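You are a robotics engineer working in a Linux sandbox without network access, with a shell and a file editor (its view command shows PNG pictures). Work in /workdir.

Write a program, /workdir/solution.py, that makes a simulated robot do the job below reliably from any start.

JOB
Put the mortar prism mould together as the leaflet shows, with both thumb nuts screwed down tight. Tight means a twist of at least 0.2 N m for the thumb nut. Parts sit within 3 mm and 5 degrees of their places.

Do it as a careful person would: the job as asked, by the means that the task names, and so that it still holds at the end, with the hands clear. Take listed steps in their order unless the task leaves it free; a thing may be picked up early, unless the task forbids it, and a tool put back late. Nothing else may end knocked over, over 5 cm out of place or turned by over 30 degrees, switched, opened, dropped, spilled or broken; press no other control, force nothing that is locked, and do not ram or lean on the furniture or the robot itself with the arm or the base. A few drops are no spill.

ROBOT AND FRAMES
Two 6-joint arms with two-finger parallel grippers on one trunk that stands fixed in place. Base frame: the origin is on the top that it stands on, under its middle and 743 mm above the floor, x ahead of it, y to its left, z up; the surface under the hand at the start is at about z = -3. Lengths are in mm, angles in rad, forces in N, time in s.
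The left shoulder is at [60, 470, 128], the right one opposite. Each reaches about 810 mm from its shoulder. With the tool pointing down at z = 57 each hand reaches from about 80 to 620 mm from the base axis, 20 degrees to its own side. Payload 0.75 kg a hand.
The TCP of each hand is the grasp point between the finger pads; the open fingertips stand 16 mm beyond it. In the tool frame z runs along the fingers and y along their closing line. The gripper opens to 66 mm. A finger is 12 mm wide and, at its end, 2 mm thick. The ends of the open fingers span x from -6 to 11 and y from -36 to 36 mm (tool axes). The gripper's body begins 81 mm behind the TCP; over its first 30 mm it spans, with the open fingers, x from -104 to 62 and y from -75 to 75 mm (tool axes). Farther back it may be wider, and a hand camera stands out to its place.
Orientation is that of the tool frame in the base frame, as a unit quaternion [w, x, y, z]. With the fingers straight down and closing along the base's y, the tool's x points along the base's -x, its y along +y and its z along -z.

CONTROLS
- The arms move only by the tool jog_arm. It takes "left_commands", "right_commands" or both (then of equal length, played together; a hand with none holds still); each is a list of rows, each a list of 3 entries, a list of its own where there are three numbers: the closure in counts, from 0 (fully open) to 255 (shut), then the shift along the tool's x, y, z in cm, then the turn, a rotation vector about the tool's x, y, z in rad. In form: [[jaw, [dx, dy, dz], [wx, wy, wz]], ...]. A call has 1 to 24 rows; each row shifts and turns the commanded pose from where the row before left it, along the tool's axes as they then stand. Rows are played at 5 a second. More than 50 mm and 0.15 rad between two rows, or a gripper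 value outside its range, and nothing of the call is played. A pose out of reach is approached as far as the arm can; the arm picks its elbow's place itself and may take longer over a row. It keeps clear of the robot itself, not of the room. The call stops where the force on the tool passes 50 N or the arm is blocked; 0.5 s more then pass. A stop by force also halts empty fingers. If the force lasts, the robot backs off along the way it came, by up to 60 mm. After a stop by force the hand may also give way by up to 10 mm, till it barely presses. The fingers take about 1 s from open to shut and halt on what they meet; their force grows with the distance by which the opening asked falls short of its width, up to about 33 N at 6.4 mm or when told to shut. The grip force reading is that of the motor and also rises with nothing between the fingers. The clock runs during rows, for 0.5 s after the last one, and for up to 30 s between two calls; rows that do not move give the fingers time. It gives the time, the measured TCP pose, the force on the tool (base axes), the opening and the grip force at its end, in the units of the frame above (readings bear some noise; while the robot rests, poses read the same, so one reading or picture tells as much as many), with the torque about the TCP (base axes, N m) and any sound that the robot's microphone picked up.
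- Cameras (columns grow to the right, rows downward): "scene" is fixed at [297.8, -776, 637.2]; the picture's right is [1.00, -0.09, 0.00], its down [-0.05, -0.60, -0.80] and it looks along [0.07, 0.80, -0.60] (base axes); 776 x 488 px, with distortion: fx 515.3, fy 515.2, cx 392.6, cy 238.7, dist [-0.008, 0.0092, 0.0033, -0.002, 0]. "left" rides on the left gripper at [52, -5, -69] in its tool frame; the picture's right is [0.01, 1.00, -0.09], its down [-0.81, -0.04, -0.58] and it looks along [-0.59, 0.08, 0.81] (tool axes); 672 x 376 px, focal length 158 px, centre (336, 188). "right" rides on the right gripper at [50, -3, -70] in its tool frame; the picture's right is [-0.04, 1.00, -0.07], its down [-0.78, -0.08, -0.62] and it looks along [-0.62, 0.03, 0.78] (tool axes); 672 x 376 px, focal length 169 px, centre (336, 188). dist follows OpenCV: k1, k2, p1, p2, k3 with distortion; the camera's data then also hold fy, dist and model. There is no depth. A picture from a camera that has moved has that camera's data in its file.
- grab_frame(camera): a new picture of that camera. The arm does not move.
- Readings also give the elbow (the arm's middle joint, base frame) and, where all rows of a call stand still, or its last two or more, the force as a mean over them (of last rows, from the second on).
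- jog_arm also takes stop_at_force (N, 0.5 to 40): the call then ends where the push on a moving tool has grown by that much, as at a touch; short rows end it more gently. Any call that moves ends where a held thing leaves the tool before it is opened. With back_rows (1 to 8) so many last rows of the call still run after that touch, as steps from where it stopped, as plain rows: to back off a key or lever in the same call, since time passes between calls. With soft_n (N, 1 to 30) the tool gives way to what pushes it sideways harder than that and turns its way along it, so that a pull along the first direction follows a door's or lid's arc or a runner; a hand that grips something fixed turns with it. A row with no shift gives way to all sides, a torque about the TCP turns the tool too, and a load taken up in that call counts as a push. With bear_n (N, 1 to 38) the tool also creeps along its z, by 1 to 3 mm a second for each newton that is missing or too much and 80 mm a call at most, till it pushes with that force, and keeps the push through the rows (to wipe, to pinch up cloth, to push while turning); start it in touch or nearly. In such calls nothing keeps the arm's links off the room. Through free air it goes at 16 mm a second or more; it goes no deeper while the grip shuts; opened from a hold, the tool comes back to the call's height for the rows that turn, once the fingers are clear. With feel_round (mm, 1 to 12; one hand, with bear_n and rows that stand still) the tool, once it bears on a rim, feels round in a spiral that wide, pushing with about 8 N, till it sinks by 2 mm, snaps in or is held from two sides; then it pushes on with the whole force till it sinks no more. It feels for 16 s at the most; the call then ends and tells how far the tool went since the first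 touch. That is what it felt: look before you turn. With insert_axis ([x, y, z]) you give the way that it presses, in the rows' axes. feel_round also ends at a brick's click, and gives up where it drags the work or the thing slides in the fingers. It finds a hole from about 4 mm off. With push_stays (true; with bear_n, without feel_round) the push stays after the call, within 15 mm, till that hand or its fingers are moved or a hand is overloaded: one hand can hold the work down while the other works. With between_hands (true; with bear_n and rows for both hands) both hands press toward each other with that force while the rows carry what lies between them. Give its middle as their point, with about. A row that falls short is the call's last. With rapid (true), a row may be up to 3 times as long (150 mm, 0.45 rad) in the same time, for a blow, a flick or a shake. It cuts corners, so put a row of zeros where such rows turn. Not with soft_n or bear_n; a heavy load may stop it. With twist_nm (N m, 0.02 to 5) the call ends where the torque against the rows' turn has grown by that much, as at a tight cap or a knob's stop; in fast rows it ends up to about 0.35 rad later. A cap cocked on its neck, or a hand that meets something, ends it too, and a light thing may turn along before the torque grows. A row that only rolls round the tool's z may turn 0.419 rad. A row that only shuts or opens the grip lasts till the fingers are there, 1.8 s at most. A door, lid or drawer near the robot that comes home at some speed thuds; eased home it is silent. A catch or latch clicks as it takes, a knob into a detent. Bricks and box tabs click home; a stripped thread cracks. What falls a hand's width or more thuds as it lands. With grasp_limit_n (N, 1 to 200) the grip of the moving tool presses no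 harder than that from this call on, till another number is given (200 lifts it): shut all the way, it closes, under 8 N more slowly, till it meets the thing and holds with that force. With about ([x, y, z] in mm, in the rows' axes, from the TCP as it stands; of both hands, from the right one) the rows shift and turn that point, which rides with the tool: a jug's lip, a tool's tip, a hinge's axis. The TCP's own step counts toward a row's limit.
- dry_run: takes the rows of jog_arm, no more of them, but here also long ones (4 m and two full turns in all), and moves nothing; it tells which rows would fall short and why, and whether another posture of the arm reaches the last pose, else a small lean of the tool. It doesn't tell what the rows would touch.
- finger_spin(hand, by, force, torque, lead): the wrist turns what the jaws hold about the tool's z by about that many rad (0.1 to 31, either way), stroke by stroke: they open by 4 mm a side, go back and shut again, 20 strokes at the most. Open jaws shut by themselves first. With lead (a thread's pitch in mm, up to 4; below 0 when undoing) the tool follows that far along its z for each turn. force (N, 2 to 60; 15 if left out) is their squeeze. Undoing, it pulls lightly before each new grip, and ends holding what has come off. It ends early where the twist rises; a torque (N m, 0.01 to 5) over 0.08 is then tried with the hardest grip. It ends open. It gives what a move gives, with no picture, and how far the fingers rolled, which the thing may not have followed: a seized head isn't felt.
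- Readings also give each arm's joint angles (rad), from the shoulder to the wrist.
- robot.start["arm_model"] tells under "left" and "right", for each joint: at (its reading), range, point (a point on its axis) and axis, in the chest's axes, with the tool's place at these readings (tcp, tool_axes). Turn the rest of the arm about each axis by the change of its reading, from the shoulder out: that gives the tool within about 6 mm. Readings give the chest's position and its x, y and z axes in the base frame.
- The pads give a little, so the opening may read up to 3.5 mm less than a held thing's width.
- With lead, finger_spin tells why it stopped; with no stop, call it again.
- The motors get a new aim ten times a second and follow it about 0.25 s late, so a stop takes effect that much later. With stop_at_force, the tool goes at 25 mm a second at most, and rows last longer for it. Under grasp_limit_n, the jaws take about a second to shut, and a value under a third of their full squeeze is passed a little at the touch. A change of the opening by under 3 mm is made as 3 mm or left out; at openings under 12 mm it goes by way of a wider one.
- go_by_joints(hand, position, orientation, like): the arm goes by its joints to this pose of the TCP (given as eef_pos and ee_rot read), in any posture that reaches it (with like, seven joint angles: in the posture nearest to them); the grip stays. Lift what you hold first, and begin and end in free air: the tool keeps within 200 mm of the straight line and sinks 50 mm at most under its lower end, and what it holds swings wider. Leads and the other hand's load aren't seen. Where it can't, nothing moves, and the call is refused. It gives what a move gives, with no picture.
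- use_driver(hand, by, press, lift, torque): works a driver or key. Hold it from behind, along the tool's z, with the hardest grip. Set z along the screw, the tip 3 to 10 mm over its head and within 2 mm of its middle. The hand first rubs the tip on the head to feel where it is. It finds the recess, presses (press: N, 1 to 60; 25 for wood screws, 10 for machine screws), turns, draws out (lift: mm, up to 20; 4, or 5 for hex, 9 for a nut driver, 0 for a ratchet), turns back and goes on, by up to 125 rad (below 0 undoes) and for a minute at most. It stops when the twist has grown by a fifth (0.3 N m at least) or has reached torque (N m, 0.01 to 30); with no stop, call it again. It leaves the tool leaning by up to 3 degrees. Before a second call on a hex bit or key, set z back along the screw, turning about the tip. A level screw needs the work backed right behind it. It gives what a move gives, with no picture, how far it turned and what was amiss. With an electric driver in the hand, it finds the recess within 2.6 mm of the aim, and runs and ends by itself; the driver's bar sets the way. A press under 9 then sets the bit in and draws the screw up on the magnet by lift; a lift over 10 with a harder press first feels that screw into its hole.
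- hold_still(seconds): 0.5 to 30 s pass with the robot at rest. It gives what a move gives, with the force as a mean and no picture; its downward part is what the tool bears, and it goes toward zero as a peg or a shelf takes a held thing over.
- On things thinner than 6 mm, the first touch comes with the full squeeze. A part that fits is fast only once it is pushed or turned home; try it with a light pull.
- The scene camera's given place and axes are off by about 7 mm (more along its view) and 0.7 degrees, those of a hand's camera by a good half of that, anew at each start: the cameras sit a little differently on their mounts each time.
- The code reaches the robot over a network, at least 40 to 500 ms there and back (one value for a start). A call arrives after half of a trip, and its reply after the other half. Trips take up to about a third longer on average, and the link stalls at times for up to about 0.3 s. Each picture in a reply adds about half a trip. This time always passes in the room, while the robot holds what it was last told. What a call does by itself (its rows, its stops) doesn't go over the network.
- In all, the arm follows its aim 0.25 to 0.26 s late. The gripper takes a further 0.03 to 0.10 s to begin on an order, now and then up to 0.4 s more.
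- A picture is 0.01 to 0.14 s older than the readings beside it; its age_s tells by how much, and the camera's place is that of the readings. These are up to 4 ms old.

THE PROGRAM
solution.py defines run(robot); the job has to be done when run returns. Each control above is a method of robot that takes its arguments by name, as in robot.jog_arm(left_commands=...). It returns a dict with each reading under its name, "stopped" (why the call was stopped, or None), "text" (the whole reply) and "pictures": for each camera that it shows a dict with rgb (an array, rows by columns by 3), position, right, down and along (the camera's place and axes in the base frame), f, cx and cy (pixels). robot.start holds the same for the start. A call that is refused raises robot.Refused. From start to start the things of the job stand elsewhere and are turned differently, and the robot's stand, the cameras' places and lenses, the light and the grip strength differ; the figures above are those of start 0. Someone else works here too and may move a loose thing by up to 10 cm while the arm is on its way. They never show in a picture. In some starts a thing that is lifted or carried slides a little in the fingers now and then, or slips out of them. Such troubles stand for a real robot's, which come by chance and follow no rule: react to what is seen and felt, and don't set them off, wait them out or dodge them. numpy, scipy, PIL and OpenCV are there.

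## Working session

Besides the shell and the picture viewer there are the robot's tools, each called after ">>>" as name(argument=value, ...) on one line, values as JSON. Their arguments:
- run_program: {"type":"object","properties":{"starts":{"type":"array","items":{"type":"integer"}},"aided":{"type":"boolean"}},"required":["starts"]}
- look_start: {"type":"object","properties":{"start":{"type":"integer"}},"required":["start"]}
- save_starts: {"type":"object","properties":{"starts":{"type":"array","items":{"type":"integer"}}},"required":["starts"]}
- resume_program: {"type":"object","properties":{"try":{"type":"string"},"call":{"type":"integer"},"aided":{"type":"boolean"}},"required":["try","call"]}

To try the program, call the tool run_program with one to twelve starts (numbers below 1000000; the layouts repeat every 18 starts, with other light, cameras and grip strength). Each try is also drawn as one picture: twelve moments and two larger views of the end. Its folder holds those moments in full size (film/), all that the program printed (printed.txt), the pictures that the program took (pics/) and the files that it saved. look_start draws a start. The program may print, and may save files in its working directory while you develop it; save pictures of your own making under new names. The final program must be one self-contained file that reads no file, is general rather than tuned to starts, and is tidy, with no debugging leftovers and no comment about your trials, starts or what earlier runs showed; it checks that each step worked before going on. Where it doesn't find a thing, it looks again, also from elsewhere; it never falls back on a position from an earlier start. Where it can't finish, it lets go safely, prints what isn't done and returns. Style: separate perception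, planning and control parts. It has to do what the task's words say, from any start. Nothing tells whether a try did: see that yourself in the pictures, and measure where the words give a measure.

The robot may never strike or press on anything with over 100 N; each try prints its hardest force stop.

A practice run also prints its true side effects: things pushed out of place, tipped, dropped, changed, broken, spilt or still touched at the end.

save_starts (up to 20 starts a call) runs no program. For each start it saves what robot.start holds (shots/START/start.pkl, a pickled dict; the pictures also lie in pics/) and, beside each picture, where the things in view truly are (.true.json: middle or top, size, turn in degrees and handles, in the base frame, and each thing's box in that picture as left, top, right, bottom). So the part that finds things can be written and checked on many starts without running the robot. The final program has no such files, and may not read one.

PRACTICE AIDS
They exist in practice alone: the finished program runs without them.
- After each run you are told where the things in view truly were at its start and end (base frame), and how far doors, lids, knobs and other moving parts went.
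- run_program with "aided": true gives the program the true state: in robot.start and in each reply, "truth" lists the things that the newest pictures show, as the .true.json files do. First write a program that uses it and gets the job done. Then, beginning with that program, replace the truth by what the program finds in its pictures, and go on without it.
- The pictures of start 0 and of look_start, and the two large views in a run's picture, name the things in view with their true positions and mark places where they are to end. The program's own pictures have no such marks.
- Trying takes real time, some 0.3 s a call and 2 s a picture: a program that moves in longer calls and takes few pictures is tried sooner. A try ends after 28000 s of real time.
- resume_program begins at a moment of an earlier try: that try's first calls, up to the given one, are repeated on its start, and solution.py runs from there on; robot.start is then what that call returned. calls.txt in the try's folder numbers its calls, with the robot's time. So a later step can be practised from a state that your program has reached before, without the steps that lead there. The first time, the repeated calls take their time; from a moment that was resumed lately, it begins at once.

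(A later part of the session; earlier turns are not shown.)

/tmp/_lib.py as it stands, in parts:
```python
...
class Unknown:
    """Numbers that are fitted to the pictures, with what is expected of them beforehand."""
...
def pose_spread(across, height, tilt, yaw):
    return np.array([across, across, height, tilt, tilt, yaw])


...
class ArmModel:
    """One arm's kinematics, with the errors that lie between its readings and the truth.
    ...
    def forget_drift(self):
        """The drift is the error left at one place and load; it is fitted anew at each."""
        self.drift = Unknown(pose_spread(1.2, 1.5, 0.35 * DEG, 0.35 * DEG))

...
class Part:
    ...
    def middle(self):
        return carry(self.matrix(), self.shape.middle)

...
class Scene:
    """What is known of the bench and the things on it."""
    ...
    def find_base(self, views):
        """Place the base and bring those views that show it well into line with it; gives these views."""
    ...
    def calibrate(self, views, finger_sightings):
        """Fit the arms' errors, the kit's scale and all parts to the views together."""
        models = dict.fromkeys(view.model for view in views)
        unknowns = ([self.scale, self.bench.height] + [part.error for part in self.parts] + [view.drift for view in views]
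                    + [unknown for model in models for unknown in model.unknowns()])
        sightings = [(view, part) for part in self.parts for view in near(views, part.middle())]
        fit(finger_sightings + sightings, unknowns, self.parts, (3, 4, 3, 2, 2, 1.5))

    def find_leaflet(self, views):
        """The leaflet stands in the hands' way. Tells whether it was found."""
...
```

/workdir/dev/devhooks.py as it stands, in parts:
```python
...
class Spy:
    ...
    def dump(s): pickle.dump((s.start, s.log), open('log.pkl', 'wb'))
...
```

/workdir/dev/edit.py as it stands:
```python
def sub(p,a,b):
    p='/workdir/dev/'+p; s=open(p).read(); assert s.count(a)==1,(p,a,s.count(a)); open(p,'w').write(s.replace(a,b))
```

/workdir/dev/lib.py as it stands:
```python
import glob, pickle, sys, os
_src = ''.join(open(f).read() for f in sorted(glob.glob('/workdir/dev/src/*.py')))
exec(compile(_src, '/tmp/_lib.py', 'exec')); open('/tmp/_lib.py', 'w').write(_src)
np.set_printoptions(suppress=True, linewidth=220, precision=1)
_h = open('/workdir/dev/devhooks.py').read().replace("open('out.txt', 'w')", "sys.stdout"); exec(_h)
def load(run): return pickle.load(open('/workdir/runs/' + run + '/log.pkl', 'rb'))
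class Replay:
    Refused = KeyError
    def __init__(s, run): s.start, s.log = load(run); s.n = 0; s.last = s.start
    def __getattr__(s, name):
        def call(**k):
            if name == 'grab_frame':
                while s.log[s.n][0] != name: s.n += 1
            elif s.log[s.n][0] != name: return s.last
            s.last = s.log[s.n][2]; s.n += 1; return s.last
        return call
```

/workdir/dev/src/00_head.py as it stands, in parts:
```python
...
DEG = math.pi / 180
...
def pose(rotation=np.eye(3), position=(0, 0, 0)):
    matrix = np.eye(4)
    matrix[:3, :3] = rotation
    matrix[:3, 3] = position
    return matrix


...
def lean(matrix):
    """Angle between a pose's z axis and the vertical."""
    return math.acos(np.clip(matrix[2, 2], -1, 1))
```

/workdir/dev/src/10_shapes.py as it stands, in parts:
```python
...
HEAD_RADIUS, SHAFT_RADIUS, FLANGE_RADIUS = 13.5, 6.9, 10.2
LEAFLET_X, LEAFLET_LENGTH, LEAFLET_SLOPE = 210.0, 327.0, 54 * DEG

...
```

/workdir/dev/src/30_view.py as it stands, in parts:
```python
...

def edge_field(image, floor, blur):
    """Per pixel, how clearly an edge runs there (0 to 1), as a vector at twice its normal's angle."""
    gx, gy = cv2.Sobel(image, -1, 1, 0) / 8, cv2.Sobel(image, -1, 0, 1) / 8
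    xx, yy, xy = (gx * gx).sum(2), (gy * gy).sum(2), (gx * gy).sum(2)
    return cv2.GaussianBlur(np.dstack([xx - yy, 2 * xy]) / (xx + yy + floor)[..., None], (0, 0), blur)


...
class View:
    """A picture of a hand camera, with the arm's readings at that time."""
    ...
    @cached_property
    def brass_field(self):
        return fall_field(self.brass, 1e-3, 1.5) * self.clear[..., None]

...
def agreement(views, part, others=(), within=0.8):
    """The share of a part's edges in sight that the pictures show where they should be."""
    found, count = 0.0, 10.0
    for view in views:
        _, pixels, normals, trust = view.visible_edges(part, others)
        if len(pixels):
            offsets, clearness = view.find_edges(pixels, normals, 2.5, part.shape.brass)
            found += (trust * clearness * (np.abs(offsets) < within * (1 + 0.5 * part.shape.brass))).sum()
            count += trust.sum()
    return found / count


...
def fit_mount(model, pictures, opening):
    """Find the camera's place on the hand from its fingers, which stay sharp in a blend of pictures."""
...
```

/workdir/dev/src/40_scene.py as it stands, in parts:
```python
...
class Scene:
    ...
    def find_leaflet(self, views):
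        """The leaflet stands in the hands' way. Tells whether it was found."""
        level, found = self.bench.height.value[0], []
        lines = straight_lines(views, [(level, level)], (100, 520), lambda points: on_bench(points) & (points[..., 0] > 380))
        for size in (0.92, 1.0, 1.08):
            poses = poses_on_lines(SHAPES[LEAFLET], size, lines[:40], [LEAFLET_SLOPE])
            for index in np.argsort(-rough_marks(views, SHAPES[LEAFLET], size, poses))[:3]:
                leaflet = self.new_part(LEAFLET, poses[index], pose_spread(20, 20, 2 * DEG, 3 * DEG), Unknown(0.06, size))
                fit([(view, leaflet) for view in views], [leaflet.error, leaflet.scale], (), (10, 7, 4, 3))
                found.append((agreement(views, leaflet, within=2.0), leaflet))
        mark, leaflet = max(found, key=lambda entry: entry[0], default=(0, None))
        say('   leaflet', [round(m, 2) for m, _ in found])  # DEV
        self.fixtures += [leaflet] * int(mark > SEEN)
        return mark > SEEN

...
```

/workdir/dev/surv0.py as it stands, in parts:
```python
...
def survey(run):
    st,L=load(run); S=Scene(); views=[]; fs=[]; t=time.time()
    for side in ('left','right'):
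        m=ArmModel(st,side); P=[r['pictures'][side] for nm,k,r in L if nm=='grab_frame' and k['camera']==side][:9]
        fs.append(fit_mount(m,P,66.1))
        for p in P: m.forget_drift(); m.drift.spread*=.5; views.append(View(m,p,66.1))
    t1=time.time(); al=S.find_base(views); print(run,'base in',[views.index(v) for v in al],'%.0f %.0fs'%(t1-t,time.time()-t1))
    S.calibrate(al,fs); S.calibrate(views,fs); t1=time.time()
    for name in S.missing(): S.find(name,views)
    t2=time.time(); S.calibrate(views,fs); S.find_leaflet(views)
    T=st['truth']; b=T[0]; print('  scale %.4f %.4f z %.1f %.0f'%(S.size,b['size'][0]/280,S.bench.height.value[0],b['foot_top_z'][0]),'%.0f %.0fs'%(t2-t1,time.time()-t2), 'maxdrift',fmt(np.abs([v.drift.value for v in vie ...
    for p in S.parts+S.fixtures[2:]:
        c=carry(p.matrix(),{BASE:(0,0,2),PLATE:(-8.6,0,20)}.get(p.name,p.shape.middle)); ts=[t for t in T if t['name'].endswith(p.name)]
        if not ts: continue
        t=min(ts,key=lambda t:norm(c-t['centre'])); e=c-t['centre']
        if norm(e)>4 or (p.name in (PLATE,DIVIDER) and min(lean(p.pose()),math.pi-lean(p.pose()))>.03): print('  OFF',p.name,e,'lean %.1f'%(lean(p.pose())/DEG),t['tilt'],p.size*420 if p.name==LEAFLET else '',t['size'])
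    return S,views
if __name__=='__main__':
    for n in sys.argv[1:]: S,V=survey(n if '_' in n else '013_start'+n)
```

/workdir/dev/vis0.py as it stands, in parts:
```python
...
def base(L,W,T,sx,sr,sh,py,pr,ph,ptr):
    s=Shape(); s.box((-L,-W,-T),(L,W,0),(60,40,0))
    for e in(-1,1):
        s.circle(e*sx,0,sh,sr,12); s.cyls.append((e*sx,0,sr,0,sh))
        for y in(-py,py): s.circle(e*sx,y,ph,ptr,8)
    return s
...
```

View /tmp/b.png

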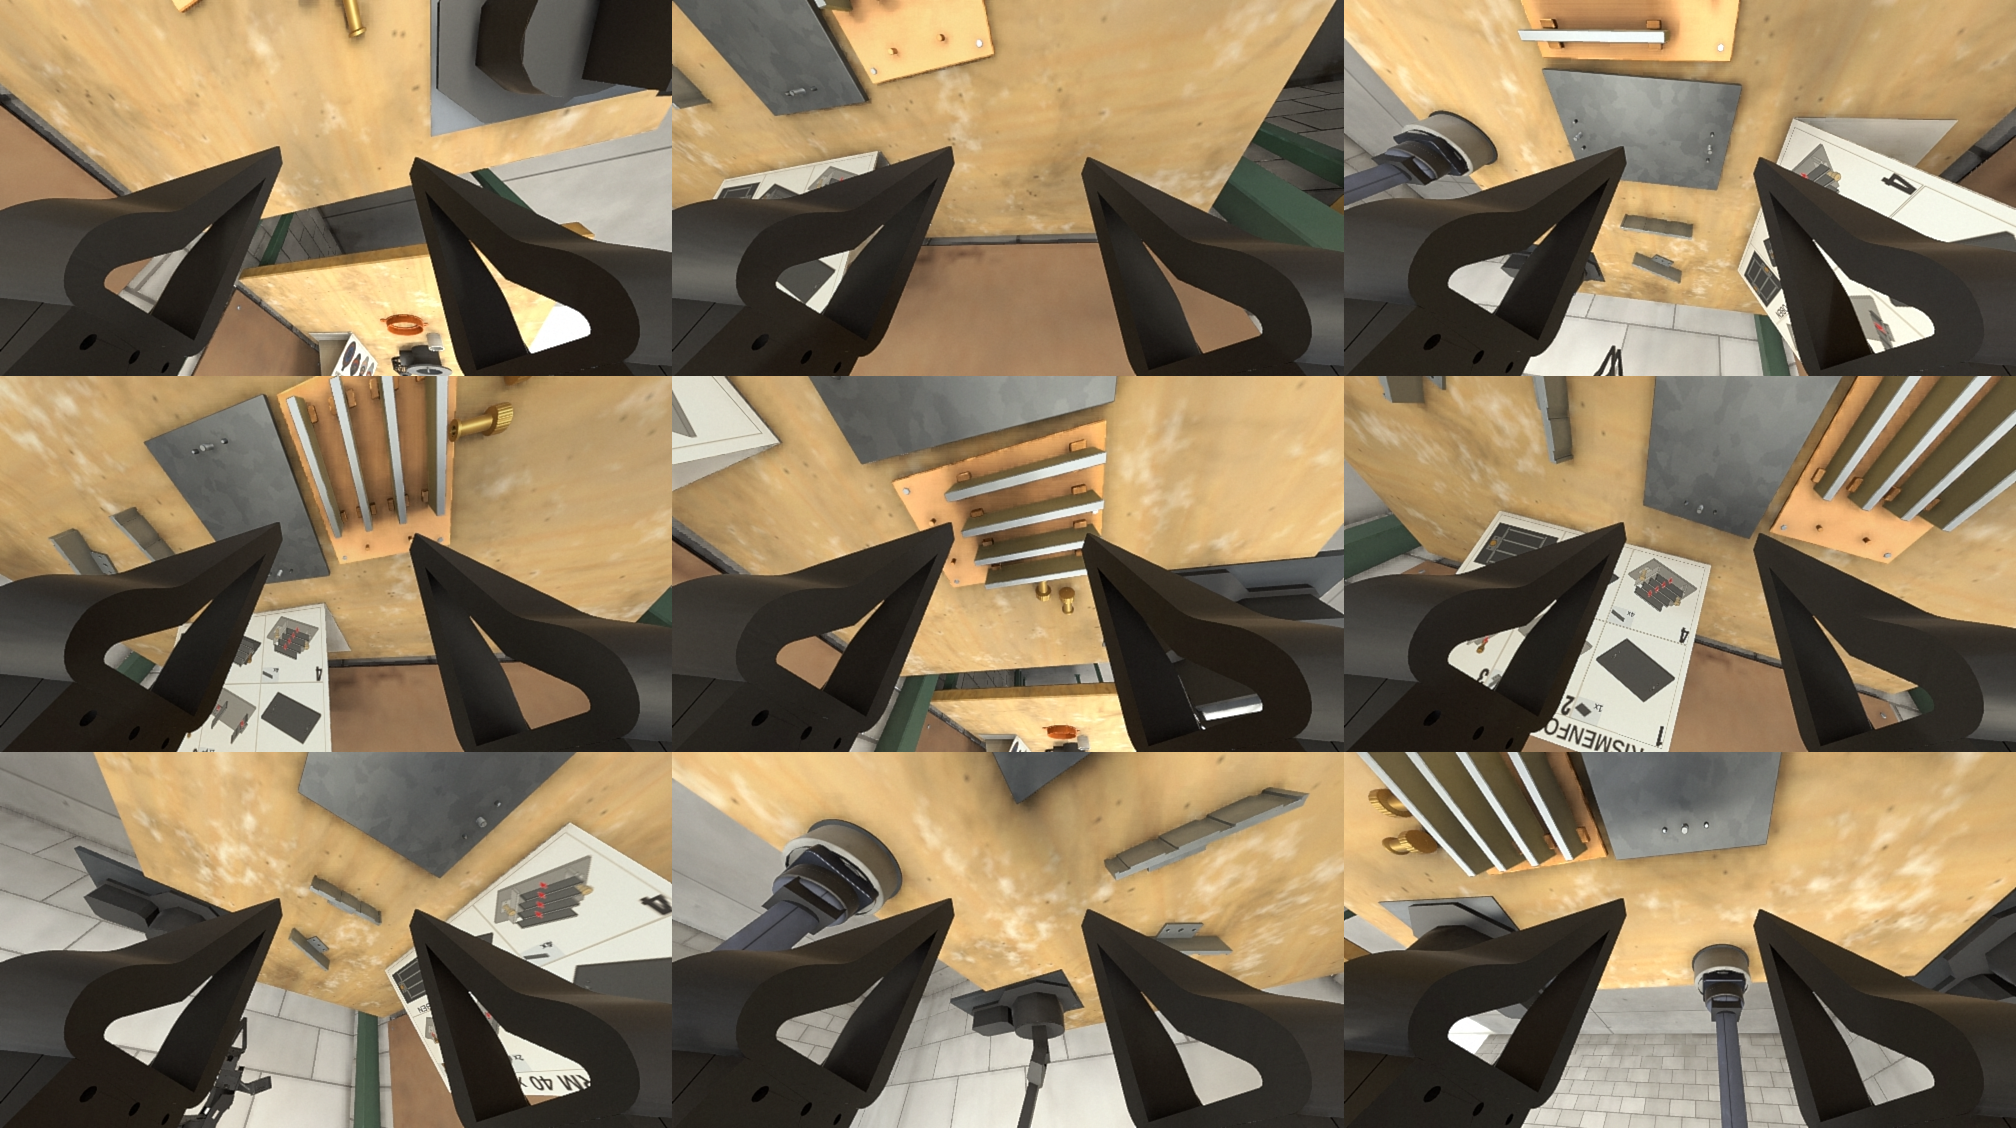

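View /tmp/a.png

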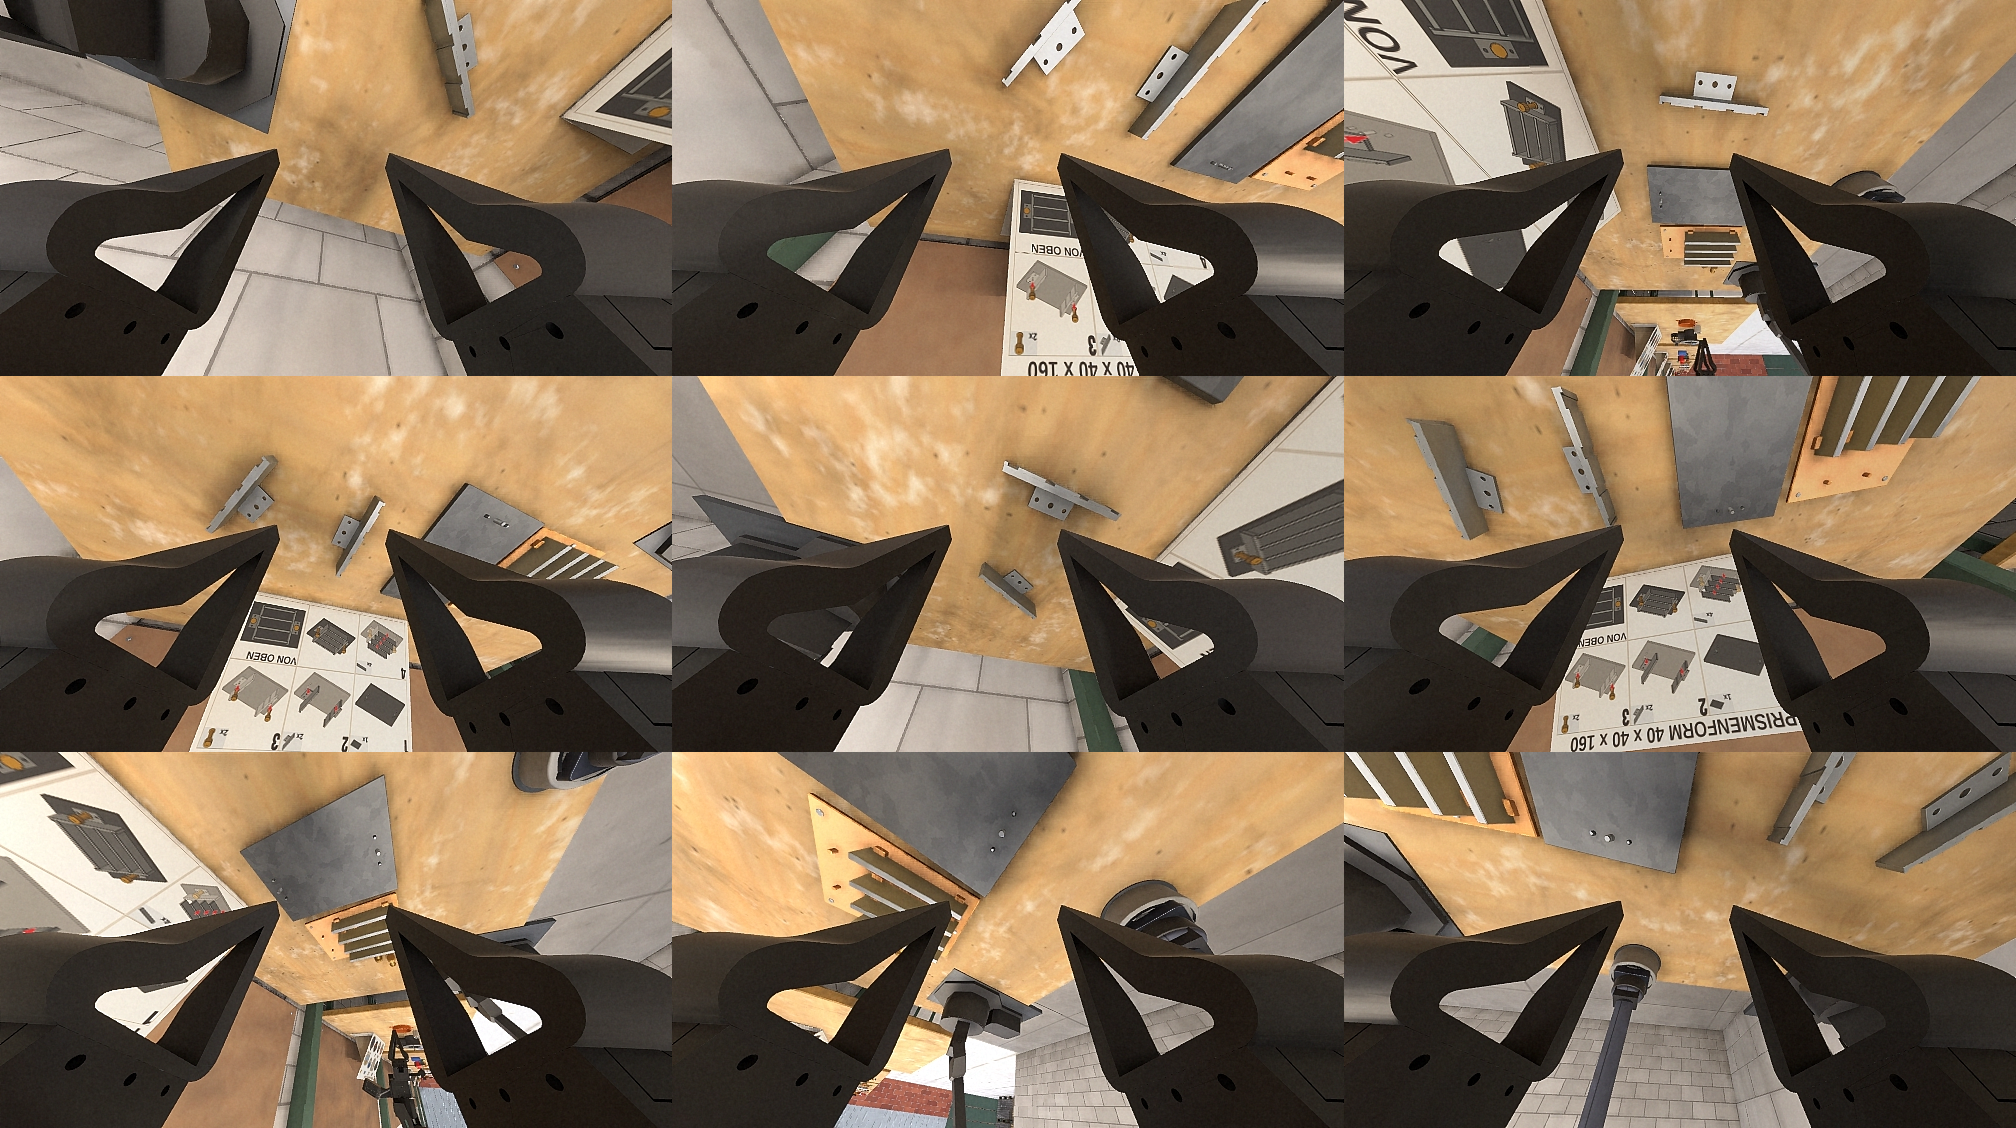

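```bash
cd /workdir/dev; cat > cache0.py <<'E'
from lib import *
import time
def build(run):
    st,L=load(run); S=Scene(); views=[]; fs=[]; t=time.time()
    for side in ('left','right'):
        m=ArmModel(st,side); P=[r['pictures'][side] for nm,k,r in L if nm=='grab_frame' and k['camera']==side][:9]
        fs.append(fit_mount(m,P,66.1))
        for p in P: m.forget_drift(); m.drift.spread*=.5; views.append(View(m,p,66.1))
    t1=time.time(); al=S.find_base(views); print(run,'base in',[views.index(v) for v in al],'%.0f %.0fs'%(t1-t,time.time()-t1))
    S.calibrate(al,fs); S.calibrate(views,fs); t1=time.time(); S.find_leaflet(views)
    T=st['truth']; b=T[0]; print('  scale %.4f %.4f z %.1f %.0f'%(S.size,b['size'][0]/280,S.bench.height.value[0],b['foot_top_z'][0]),'%.0fs'%(time.time()-t1), S.base.middle()-b['centre'])
    l=S.fixtures[-1]; t=[t for t in T if t['name']=='leaflet'][0]; print('  leaflet',l.middle()-t['centre'],lean(l.pose())/DEG,l.size*420,t['size'],l.pose()[2,3])
    for v in views:
        for k in ('edge_field','brass_field'): v.__dict__.pop(k,None)
    pickle.dump((S,views,fs,T),open('/tmp/c_%s.pkl'%run,'wb'))
if __name__=='__main__':
    for n in sys.argv[1:]: build(n if '_' in n else '013_start'+n)
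E
df -h /tmp | tail -1; (python3 cache0.py 18 19 20 21 22 23 > /tmp/o1 &  python3 cache0.py 24 25 26 27 28 29 > /tmp/o2; wait); cat /tmp/o1 /tmp/o2
```

```text
/dev/vda        252G  2.8G   79G   4% /
013_start18 base in [2, 3, 5, 6, 11, 14, 15] 1 2s
   leaflet [np.float64(0.45), np.float64(0.45), np.float64(0.46), np.float64(0.79), np.float64(0.49), np.float64(0.78), np.float64(0.87), np.float64(0.79), np.float64(0.87)]
  scale 0.9558 0.9536 z -4.1 -3 1s [-0.09 -1.34 -3.06]
  leaflet [0.12 0.21 6.34] 53.179739531662776 450.09477789735837 [452.0, 207.0, 285.0] 6.073260916513362
013_start19 base in [2, 5, 6, 7, 11, 12] 1 2s
   leaflet [np.float64(0.81), np.float64(0.81), np.float64(0.81), np.float64(0.78), np.float64(0.69), np.float64(0.66), np.float64(0.62), np.float64(0.6), np.float64(0.46)]
  scale 1.0432 1.0393 z -7.1 -9 1s [ 5.34 -2.31 -1.11]
  leaflet [ 6.97 -1.36  2.84] 52.277610357920466 386.64495263503966 [390.0, 179.0, 246.0] -1.2115448245643474
013_start20 base in [2, 3, 5, 6, 8, 12, 15, 16] 1 2s
   leaflet [np.float64(0.72), np.float64(0.57), np.float64(0.57), np.float64(0.82), np.float64(0.82), np.float64(0.83), np.float64(0.79), np.float64(0.78), np.float64(0.96)]
  scale 0.9844 0.9893 z -5.4 -6 1s [-3.92 -0.6  -1.39]
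  leaflet [-18.95  -1.42  16.28] 60.419972683379015 429.11178104355093 [428.0, 196.0, 270.0] 0.0030484330662794434
013_start21 base in [2, 5, 6, 11, 12, 14, 15] 1 2s
   leaflet [np.float64(0.71), np.float64(0.72), np.float64(0.73), np.float64(0.93), np.float64(0.93), np.float64(0.86), np.float64(0.77), np.float64(0.76), np.float64(0.77)]
  scale 1.0501 1.0500 z -3.7 0 1s [ 2.34  1.93 -6.73]
013_start24 base in [1, 2, 5, 6, 10, 11, 12, 14, 15] 1 2s
   leaflet [np.float64(0.8), np.float64(0.8), np.float64(0.81), np.float64(0.86), np.float64(0.86), np.float64(0.86), np.float64(0.86), np.float64(0.86), np.float64(0.9)]
  scale 0.9491 0.9536 z -7.3 -5 1s [ 2.05 -0.9  -3.31]
  leaflet [-12.57  -6.14  12.96] 60.24873814870767 396.2376735358758 [394.0, 181.0, 249.0] -1.9586778979211141
013_start25 base in [2, 3, 5, 6, 7, 10, 11, 12, 14, 15] 1 2s
   leaflet [np.float64(0.76), np.float64(0.77), np.float64(0.77), np.float64(0.8), np.float64(0.8), np.float64(0.8), np.float64(0.72), np.float64(0.71), np.float64(0.71)]
  scale 0.9500 0.9500 z -5.0 -2 1s [ 0.39  0.89 -4.96]
  leaflet [15.17 -4.86 -3.03] 48.66182621034722 419.1936922155309 [406.0, 186.0, 257.0] 1.4493620469339623
013_start26 base in [6, 7, 11, 12, 15, 17] 1 2s
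   leaflet [np.float64(0.71), np.float64(0.73), np.float64(0.71), np.float64(0.82), np.float64(0.82), np.float64(0.83), np.float64(0.67), np.float64(0.66), np.float64(0.66)]
  scale 1.0067 0.9964 z -10.7 -7 1s [-6.66  5.23 -5.72]
  leaflet [-3.71  3.34  3.57] 51.10667937593214 410.55830792038176 [413.0, 189.0, 261.0] 2.1878891556990165
013_start27 base in [2, 6, 7, 8, 10, 11, 12, 14, 17] 1 2s
   leaflet [np.float64(0.72), np.float64(0.72), np.float64(0.73), np.float64(0.84), np.float64(0.83), np.float64(0.84), np.float64(0.7), np.float64(0.69), np.float64(0.72)]
  scale 1.0775 1.0750 z -6.7 -6 1s [-6.19  3.79 -3.71]
  leaflet [-11.79   4.93   8.22] 56.182553923168925 413.27002332623124 [411.0, 189.0, 260.0] -1.4437794294800508
013_start28 base in [6, 11, 12, 15, 17] 1 2s
   leaflet [np.float64(0.67), np.float64(0.67), np.float64(0.68), np.float64(0.77), np.float64(0.77), np.float64(0.77), np.float64(0.65), np.float64(0.7), np.float64(0.65)]
  scale 1.0117 1.0107 z -8.7 -4 1s [-2.27  3.87 -6.66]
  leaflet [ 4.86  3.55 -3.57] 52.155137205679786 415.2161262269042 [413.0, 189.0, 261.0] -5.213269249939257
013_start29 base in [3, 6, 7, 8, 11, 12, 16, 17] 1 3s
   leaflet [np.float64(0.79), np.float64(0.79), np.float64(0.72), np.float64(0.86), np.float64(0.86), np.float64(0.86), np.float64(0.82), np.float64(0.74), np.float64(0.82)]
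  scale 0.9504 0.9500 z -8.0 -7 1s [-4.97  1.71 -2.95]
  leaflet [-7.74 -3.01 10.63] 55.5153625266557 415.2103501069913 [413.0, 190.0, 261.0] 1.4239515248021934Traceback (most recent call last):
  File "/workdir/dev/cache0.py", line 17, in <module>
    for n in sys.argv[1:]: build(n if '_' in n else '013_start'+n)
                           ~~~~~^^^^^^^^^^^^^^^^^^^^^^^^^^^^^^^^^^
  File "/workdir/dev/cache0.py", line 12, in build
    l=S.fixtures[-1]; t=[t for t in T if t['name']=='leaflet'][0]; print('  leaflet',l.middle()-t['centre'],lean(l.pose())/DEG,l.size*420,t['size'],l.pose()[2,3])
                        ~~~~~~~~~~~~~~~~~~~~~~~~~~~~~~~~~~~~~~^^^
IndexError: list index out of range
```

```bash
cd /workdir/dev; python3 - <<'E'
from edit import sub
sub('src/10_shapes.py','210.0, 327.0, 54 * DEG','210.0, 322.0, 53.5 * DEG')
sub('src/40_scene.py','level, found = self.bench.height.value[0], []','level, found = self.bench.height.value[0] + 7, []')
sub('src/40_scene.py','pose_spread(20, 20, 2 * DEG, 3 * DEG), Unknown(0.06, size))','pose_spread(20, 1, 0.05 * DEG, 3 * DEG), Unknown(0.06, size))')
sub('src/40_scene.py',"[round(m, 2) for m, _ in found]","np.array([m for m, _ in found]).round(2).tolist()")
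sub('cache0.py',"if t['name']=='leaflet'][0]","if t['name'] in ('leaflet','mould base')][-1]")
E
(python3 cache0.py 18 19 20 21 22 23 > /tmp/o1 &  python3 cache0.py 24 25 26 27 28 29 > /tmp/o2; wait); cat /tmp/o1 /tmp/o2 | grep -v scale
cat > col0.py <<'E'
from lib import *
ims=[]
for n,i in ((18,3),(21,3),(24,3),(27,3)):
    S,V,fs,T=pickle.load(open('/tmp/c_013_start%d.pkl'%n,'rb')); v=V[i]
    red=v.warmth-v.brass
    g=lambda a,lo,hi: np.dstack([((a-lo)/(hi-lo)*255).clip(0,255).astype(np.uint8)]*3)
    ims.append(np.hstack([x[:200,60:620] for x in (v.rgb[...,::-1],g(red,-.1,.4),g(v.brass-red,-.2,.8))]))
cv2.imwrite('/tmp/a.png',np.vstack(ims))
E
python3 col0.py
```

```text
013_start18 base in [2, 3, 5, 6, 11, 14, 15] 1 3s
   leaflet [0.69, 0.68, 0.69, 0.81, 0.81, 0.8, 0.88, 0.88, 0.88]
  leaflet [-3.36 -0.77  6.92] 53.632435550515126 451.46177021201686 [452.0, 207.0, 285.0] 7.564845264544346
013_start19 base in [2, 5, 6, 7, 11, 12] 1 2s
   leaflet [0.82, 0.82, 0.82, 0.65, 0.64, 0.56, 0.59, 0.59, 0.57]
  leaflet [ 3.64 -1.74  3.07] 53.499156406131235 388.10525604283333 [390.0, 179.0, 246.0] -1.522285784967016
013_start20 base in [2, 3, 5, 6, 8, 12, 15, 16] 1 2s
   leaflet [0.72, 0.72, 0.72, 0.79, 0.79, 0.78, 0.75, 0.75, 0.74]
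  leaflet [-6.35 -2.87  2.44] 53.60926132636783 422.13389145051275 [428.0, 196.0, 270.0] 1.1780253378051064
013_start21 base in [2, 5, 6, 11, 12, 14, 15] 1 2s
   leaflet [0.69, 0.7, 0.71, 0.81, 0.8, 0.81, 0.67, 0.67, 0.68]
  leaflet [316.77 114.16 115.97] 53.548449713794035 412.2148978415567 [294.0, 200.0, 34.0] 5.86851244511247
013_start22 base in [3, 6, 7, 8, 15, 16, 17] 1 2s
   leaflet [0.77, 0.77, 0.75, 0.71, 0.69, 0.78, 0.66, 0.65, 0.45]
  leaflet [-9.73  5.57  4.36] 53.498129992310616 397.45913274168663 [398.0, 183.0, 251.0] -1.1094932821672217
013_start23 base in [3, 6, 8, 11, 12, 15, 16, 17] 1 2s
   leaflet [0.78, 0.78, 0.78, 0.74, 0.74, 0.74, 0.72, 0.72, 0.72]
  leaflet [-7.81 13.76 -2.69] 53.61221738286189 390.73523399967183 [408.0, 187.0, 258.0] -0.2644799741070667
013_start24 base in [1, 2, 5, 6, 10, 11, 12, 14, 15] 1 3s
   leaflet [0.82, 0.81, 0.82, 0.75, 0.75, 0.75, 0.7, 0.7, 0.71]
  leaflet [ 0.87 -3.6  -0.26] 53.46735174356796 393.49193349404743 [394.0, 181.0, 249.0] -2.4605330485752654
013_start25 base in [2, 3, 5, 6, 7, 10, 11, 12, 14, 15] 1 3s
   leaflet [0.79, 0.79, 0.79, 0.75, 0.75, 0.75, 0.7, 0.71, 0.71]
  leaflet [-4.26  7.82 -4.27] 53.494163149306075 391.9035479917295 [406.0, 186.0, 257.0] 1.9806384158023667
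013_start26 base in [6, 7, 11, 12, 15, 17] 1 2s
   leaflet [0.73, 0.73, 0.73, 0.79, 0.78, 0.79, 0.66, 0.65, 0.65]
  leaflet [-6.    8.7   4.69] 53.499667407152046 420.5683050834177 [413.0, 189.0, 261.0] -1.9023631236183665
013_start27 base in [2, 6, 7, 8, 10, 11, 12, 14, 17] 1 2s
   leaflet [0.74, 0.72, 0.72, 0.82, 0.82, 0.82, 0.67, 0.68, 0.67]
  leaflet [-6.93  5.39  1.28] 53.44607209997835 412.6012769586812 [411.0, 189.0, 260.0] -1.770611790573943
013_start28 base in [6, 11, 12, 15, 17] 1 2s
   leaflet [0.72, 0.66, 0.66, 0.78, 0.78, 0.78, 0.66, 0.63, 0.66]
  leaflet [ 0.31  4.36 -3.14] 53.51953201082134 415.0796498292697 [413.0, 189.0, 261.0] -5.077969006187429
013_start29 base in [3, 6, 7, 8, 11, 12, 16, 17] 1 2s
   leaflet [0.75, 0.81, 0.76, 0.83, 0.82, 0.82, 0.7, 0.71, 0.72]
  leaflet [-5.92 -1.72  6.94] 53.571484946261414 415.52804589263576 [413.0, 190.0, 261.0] 2.7794962348491783
```

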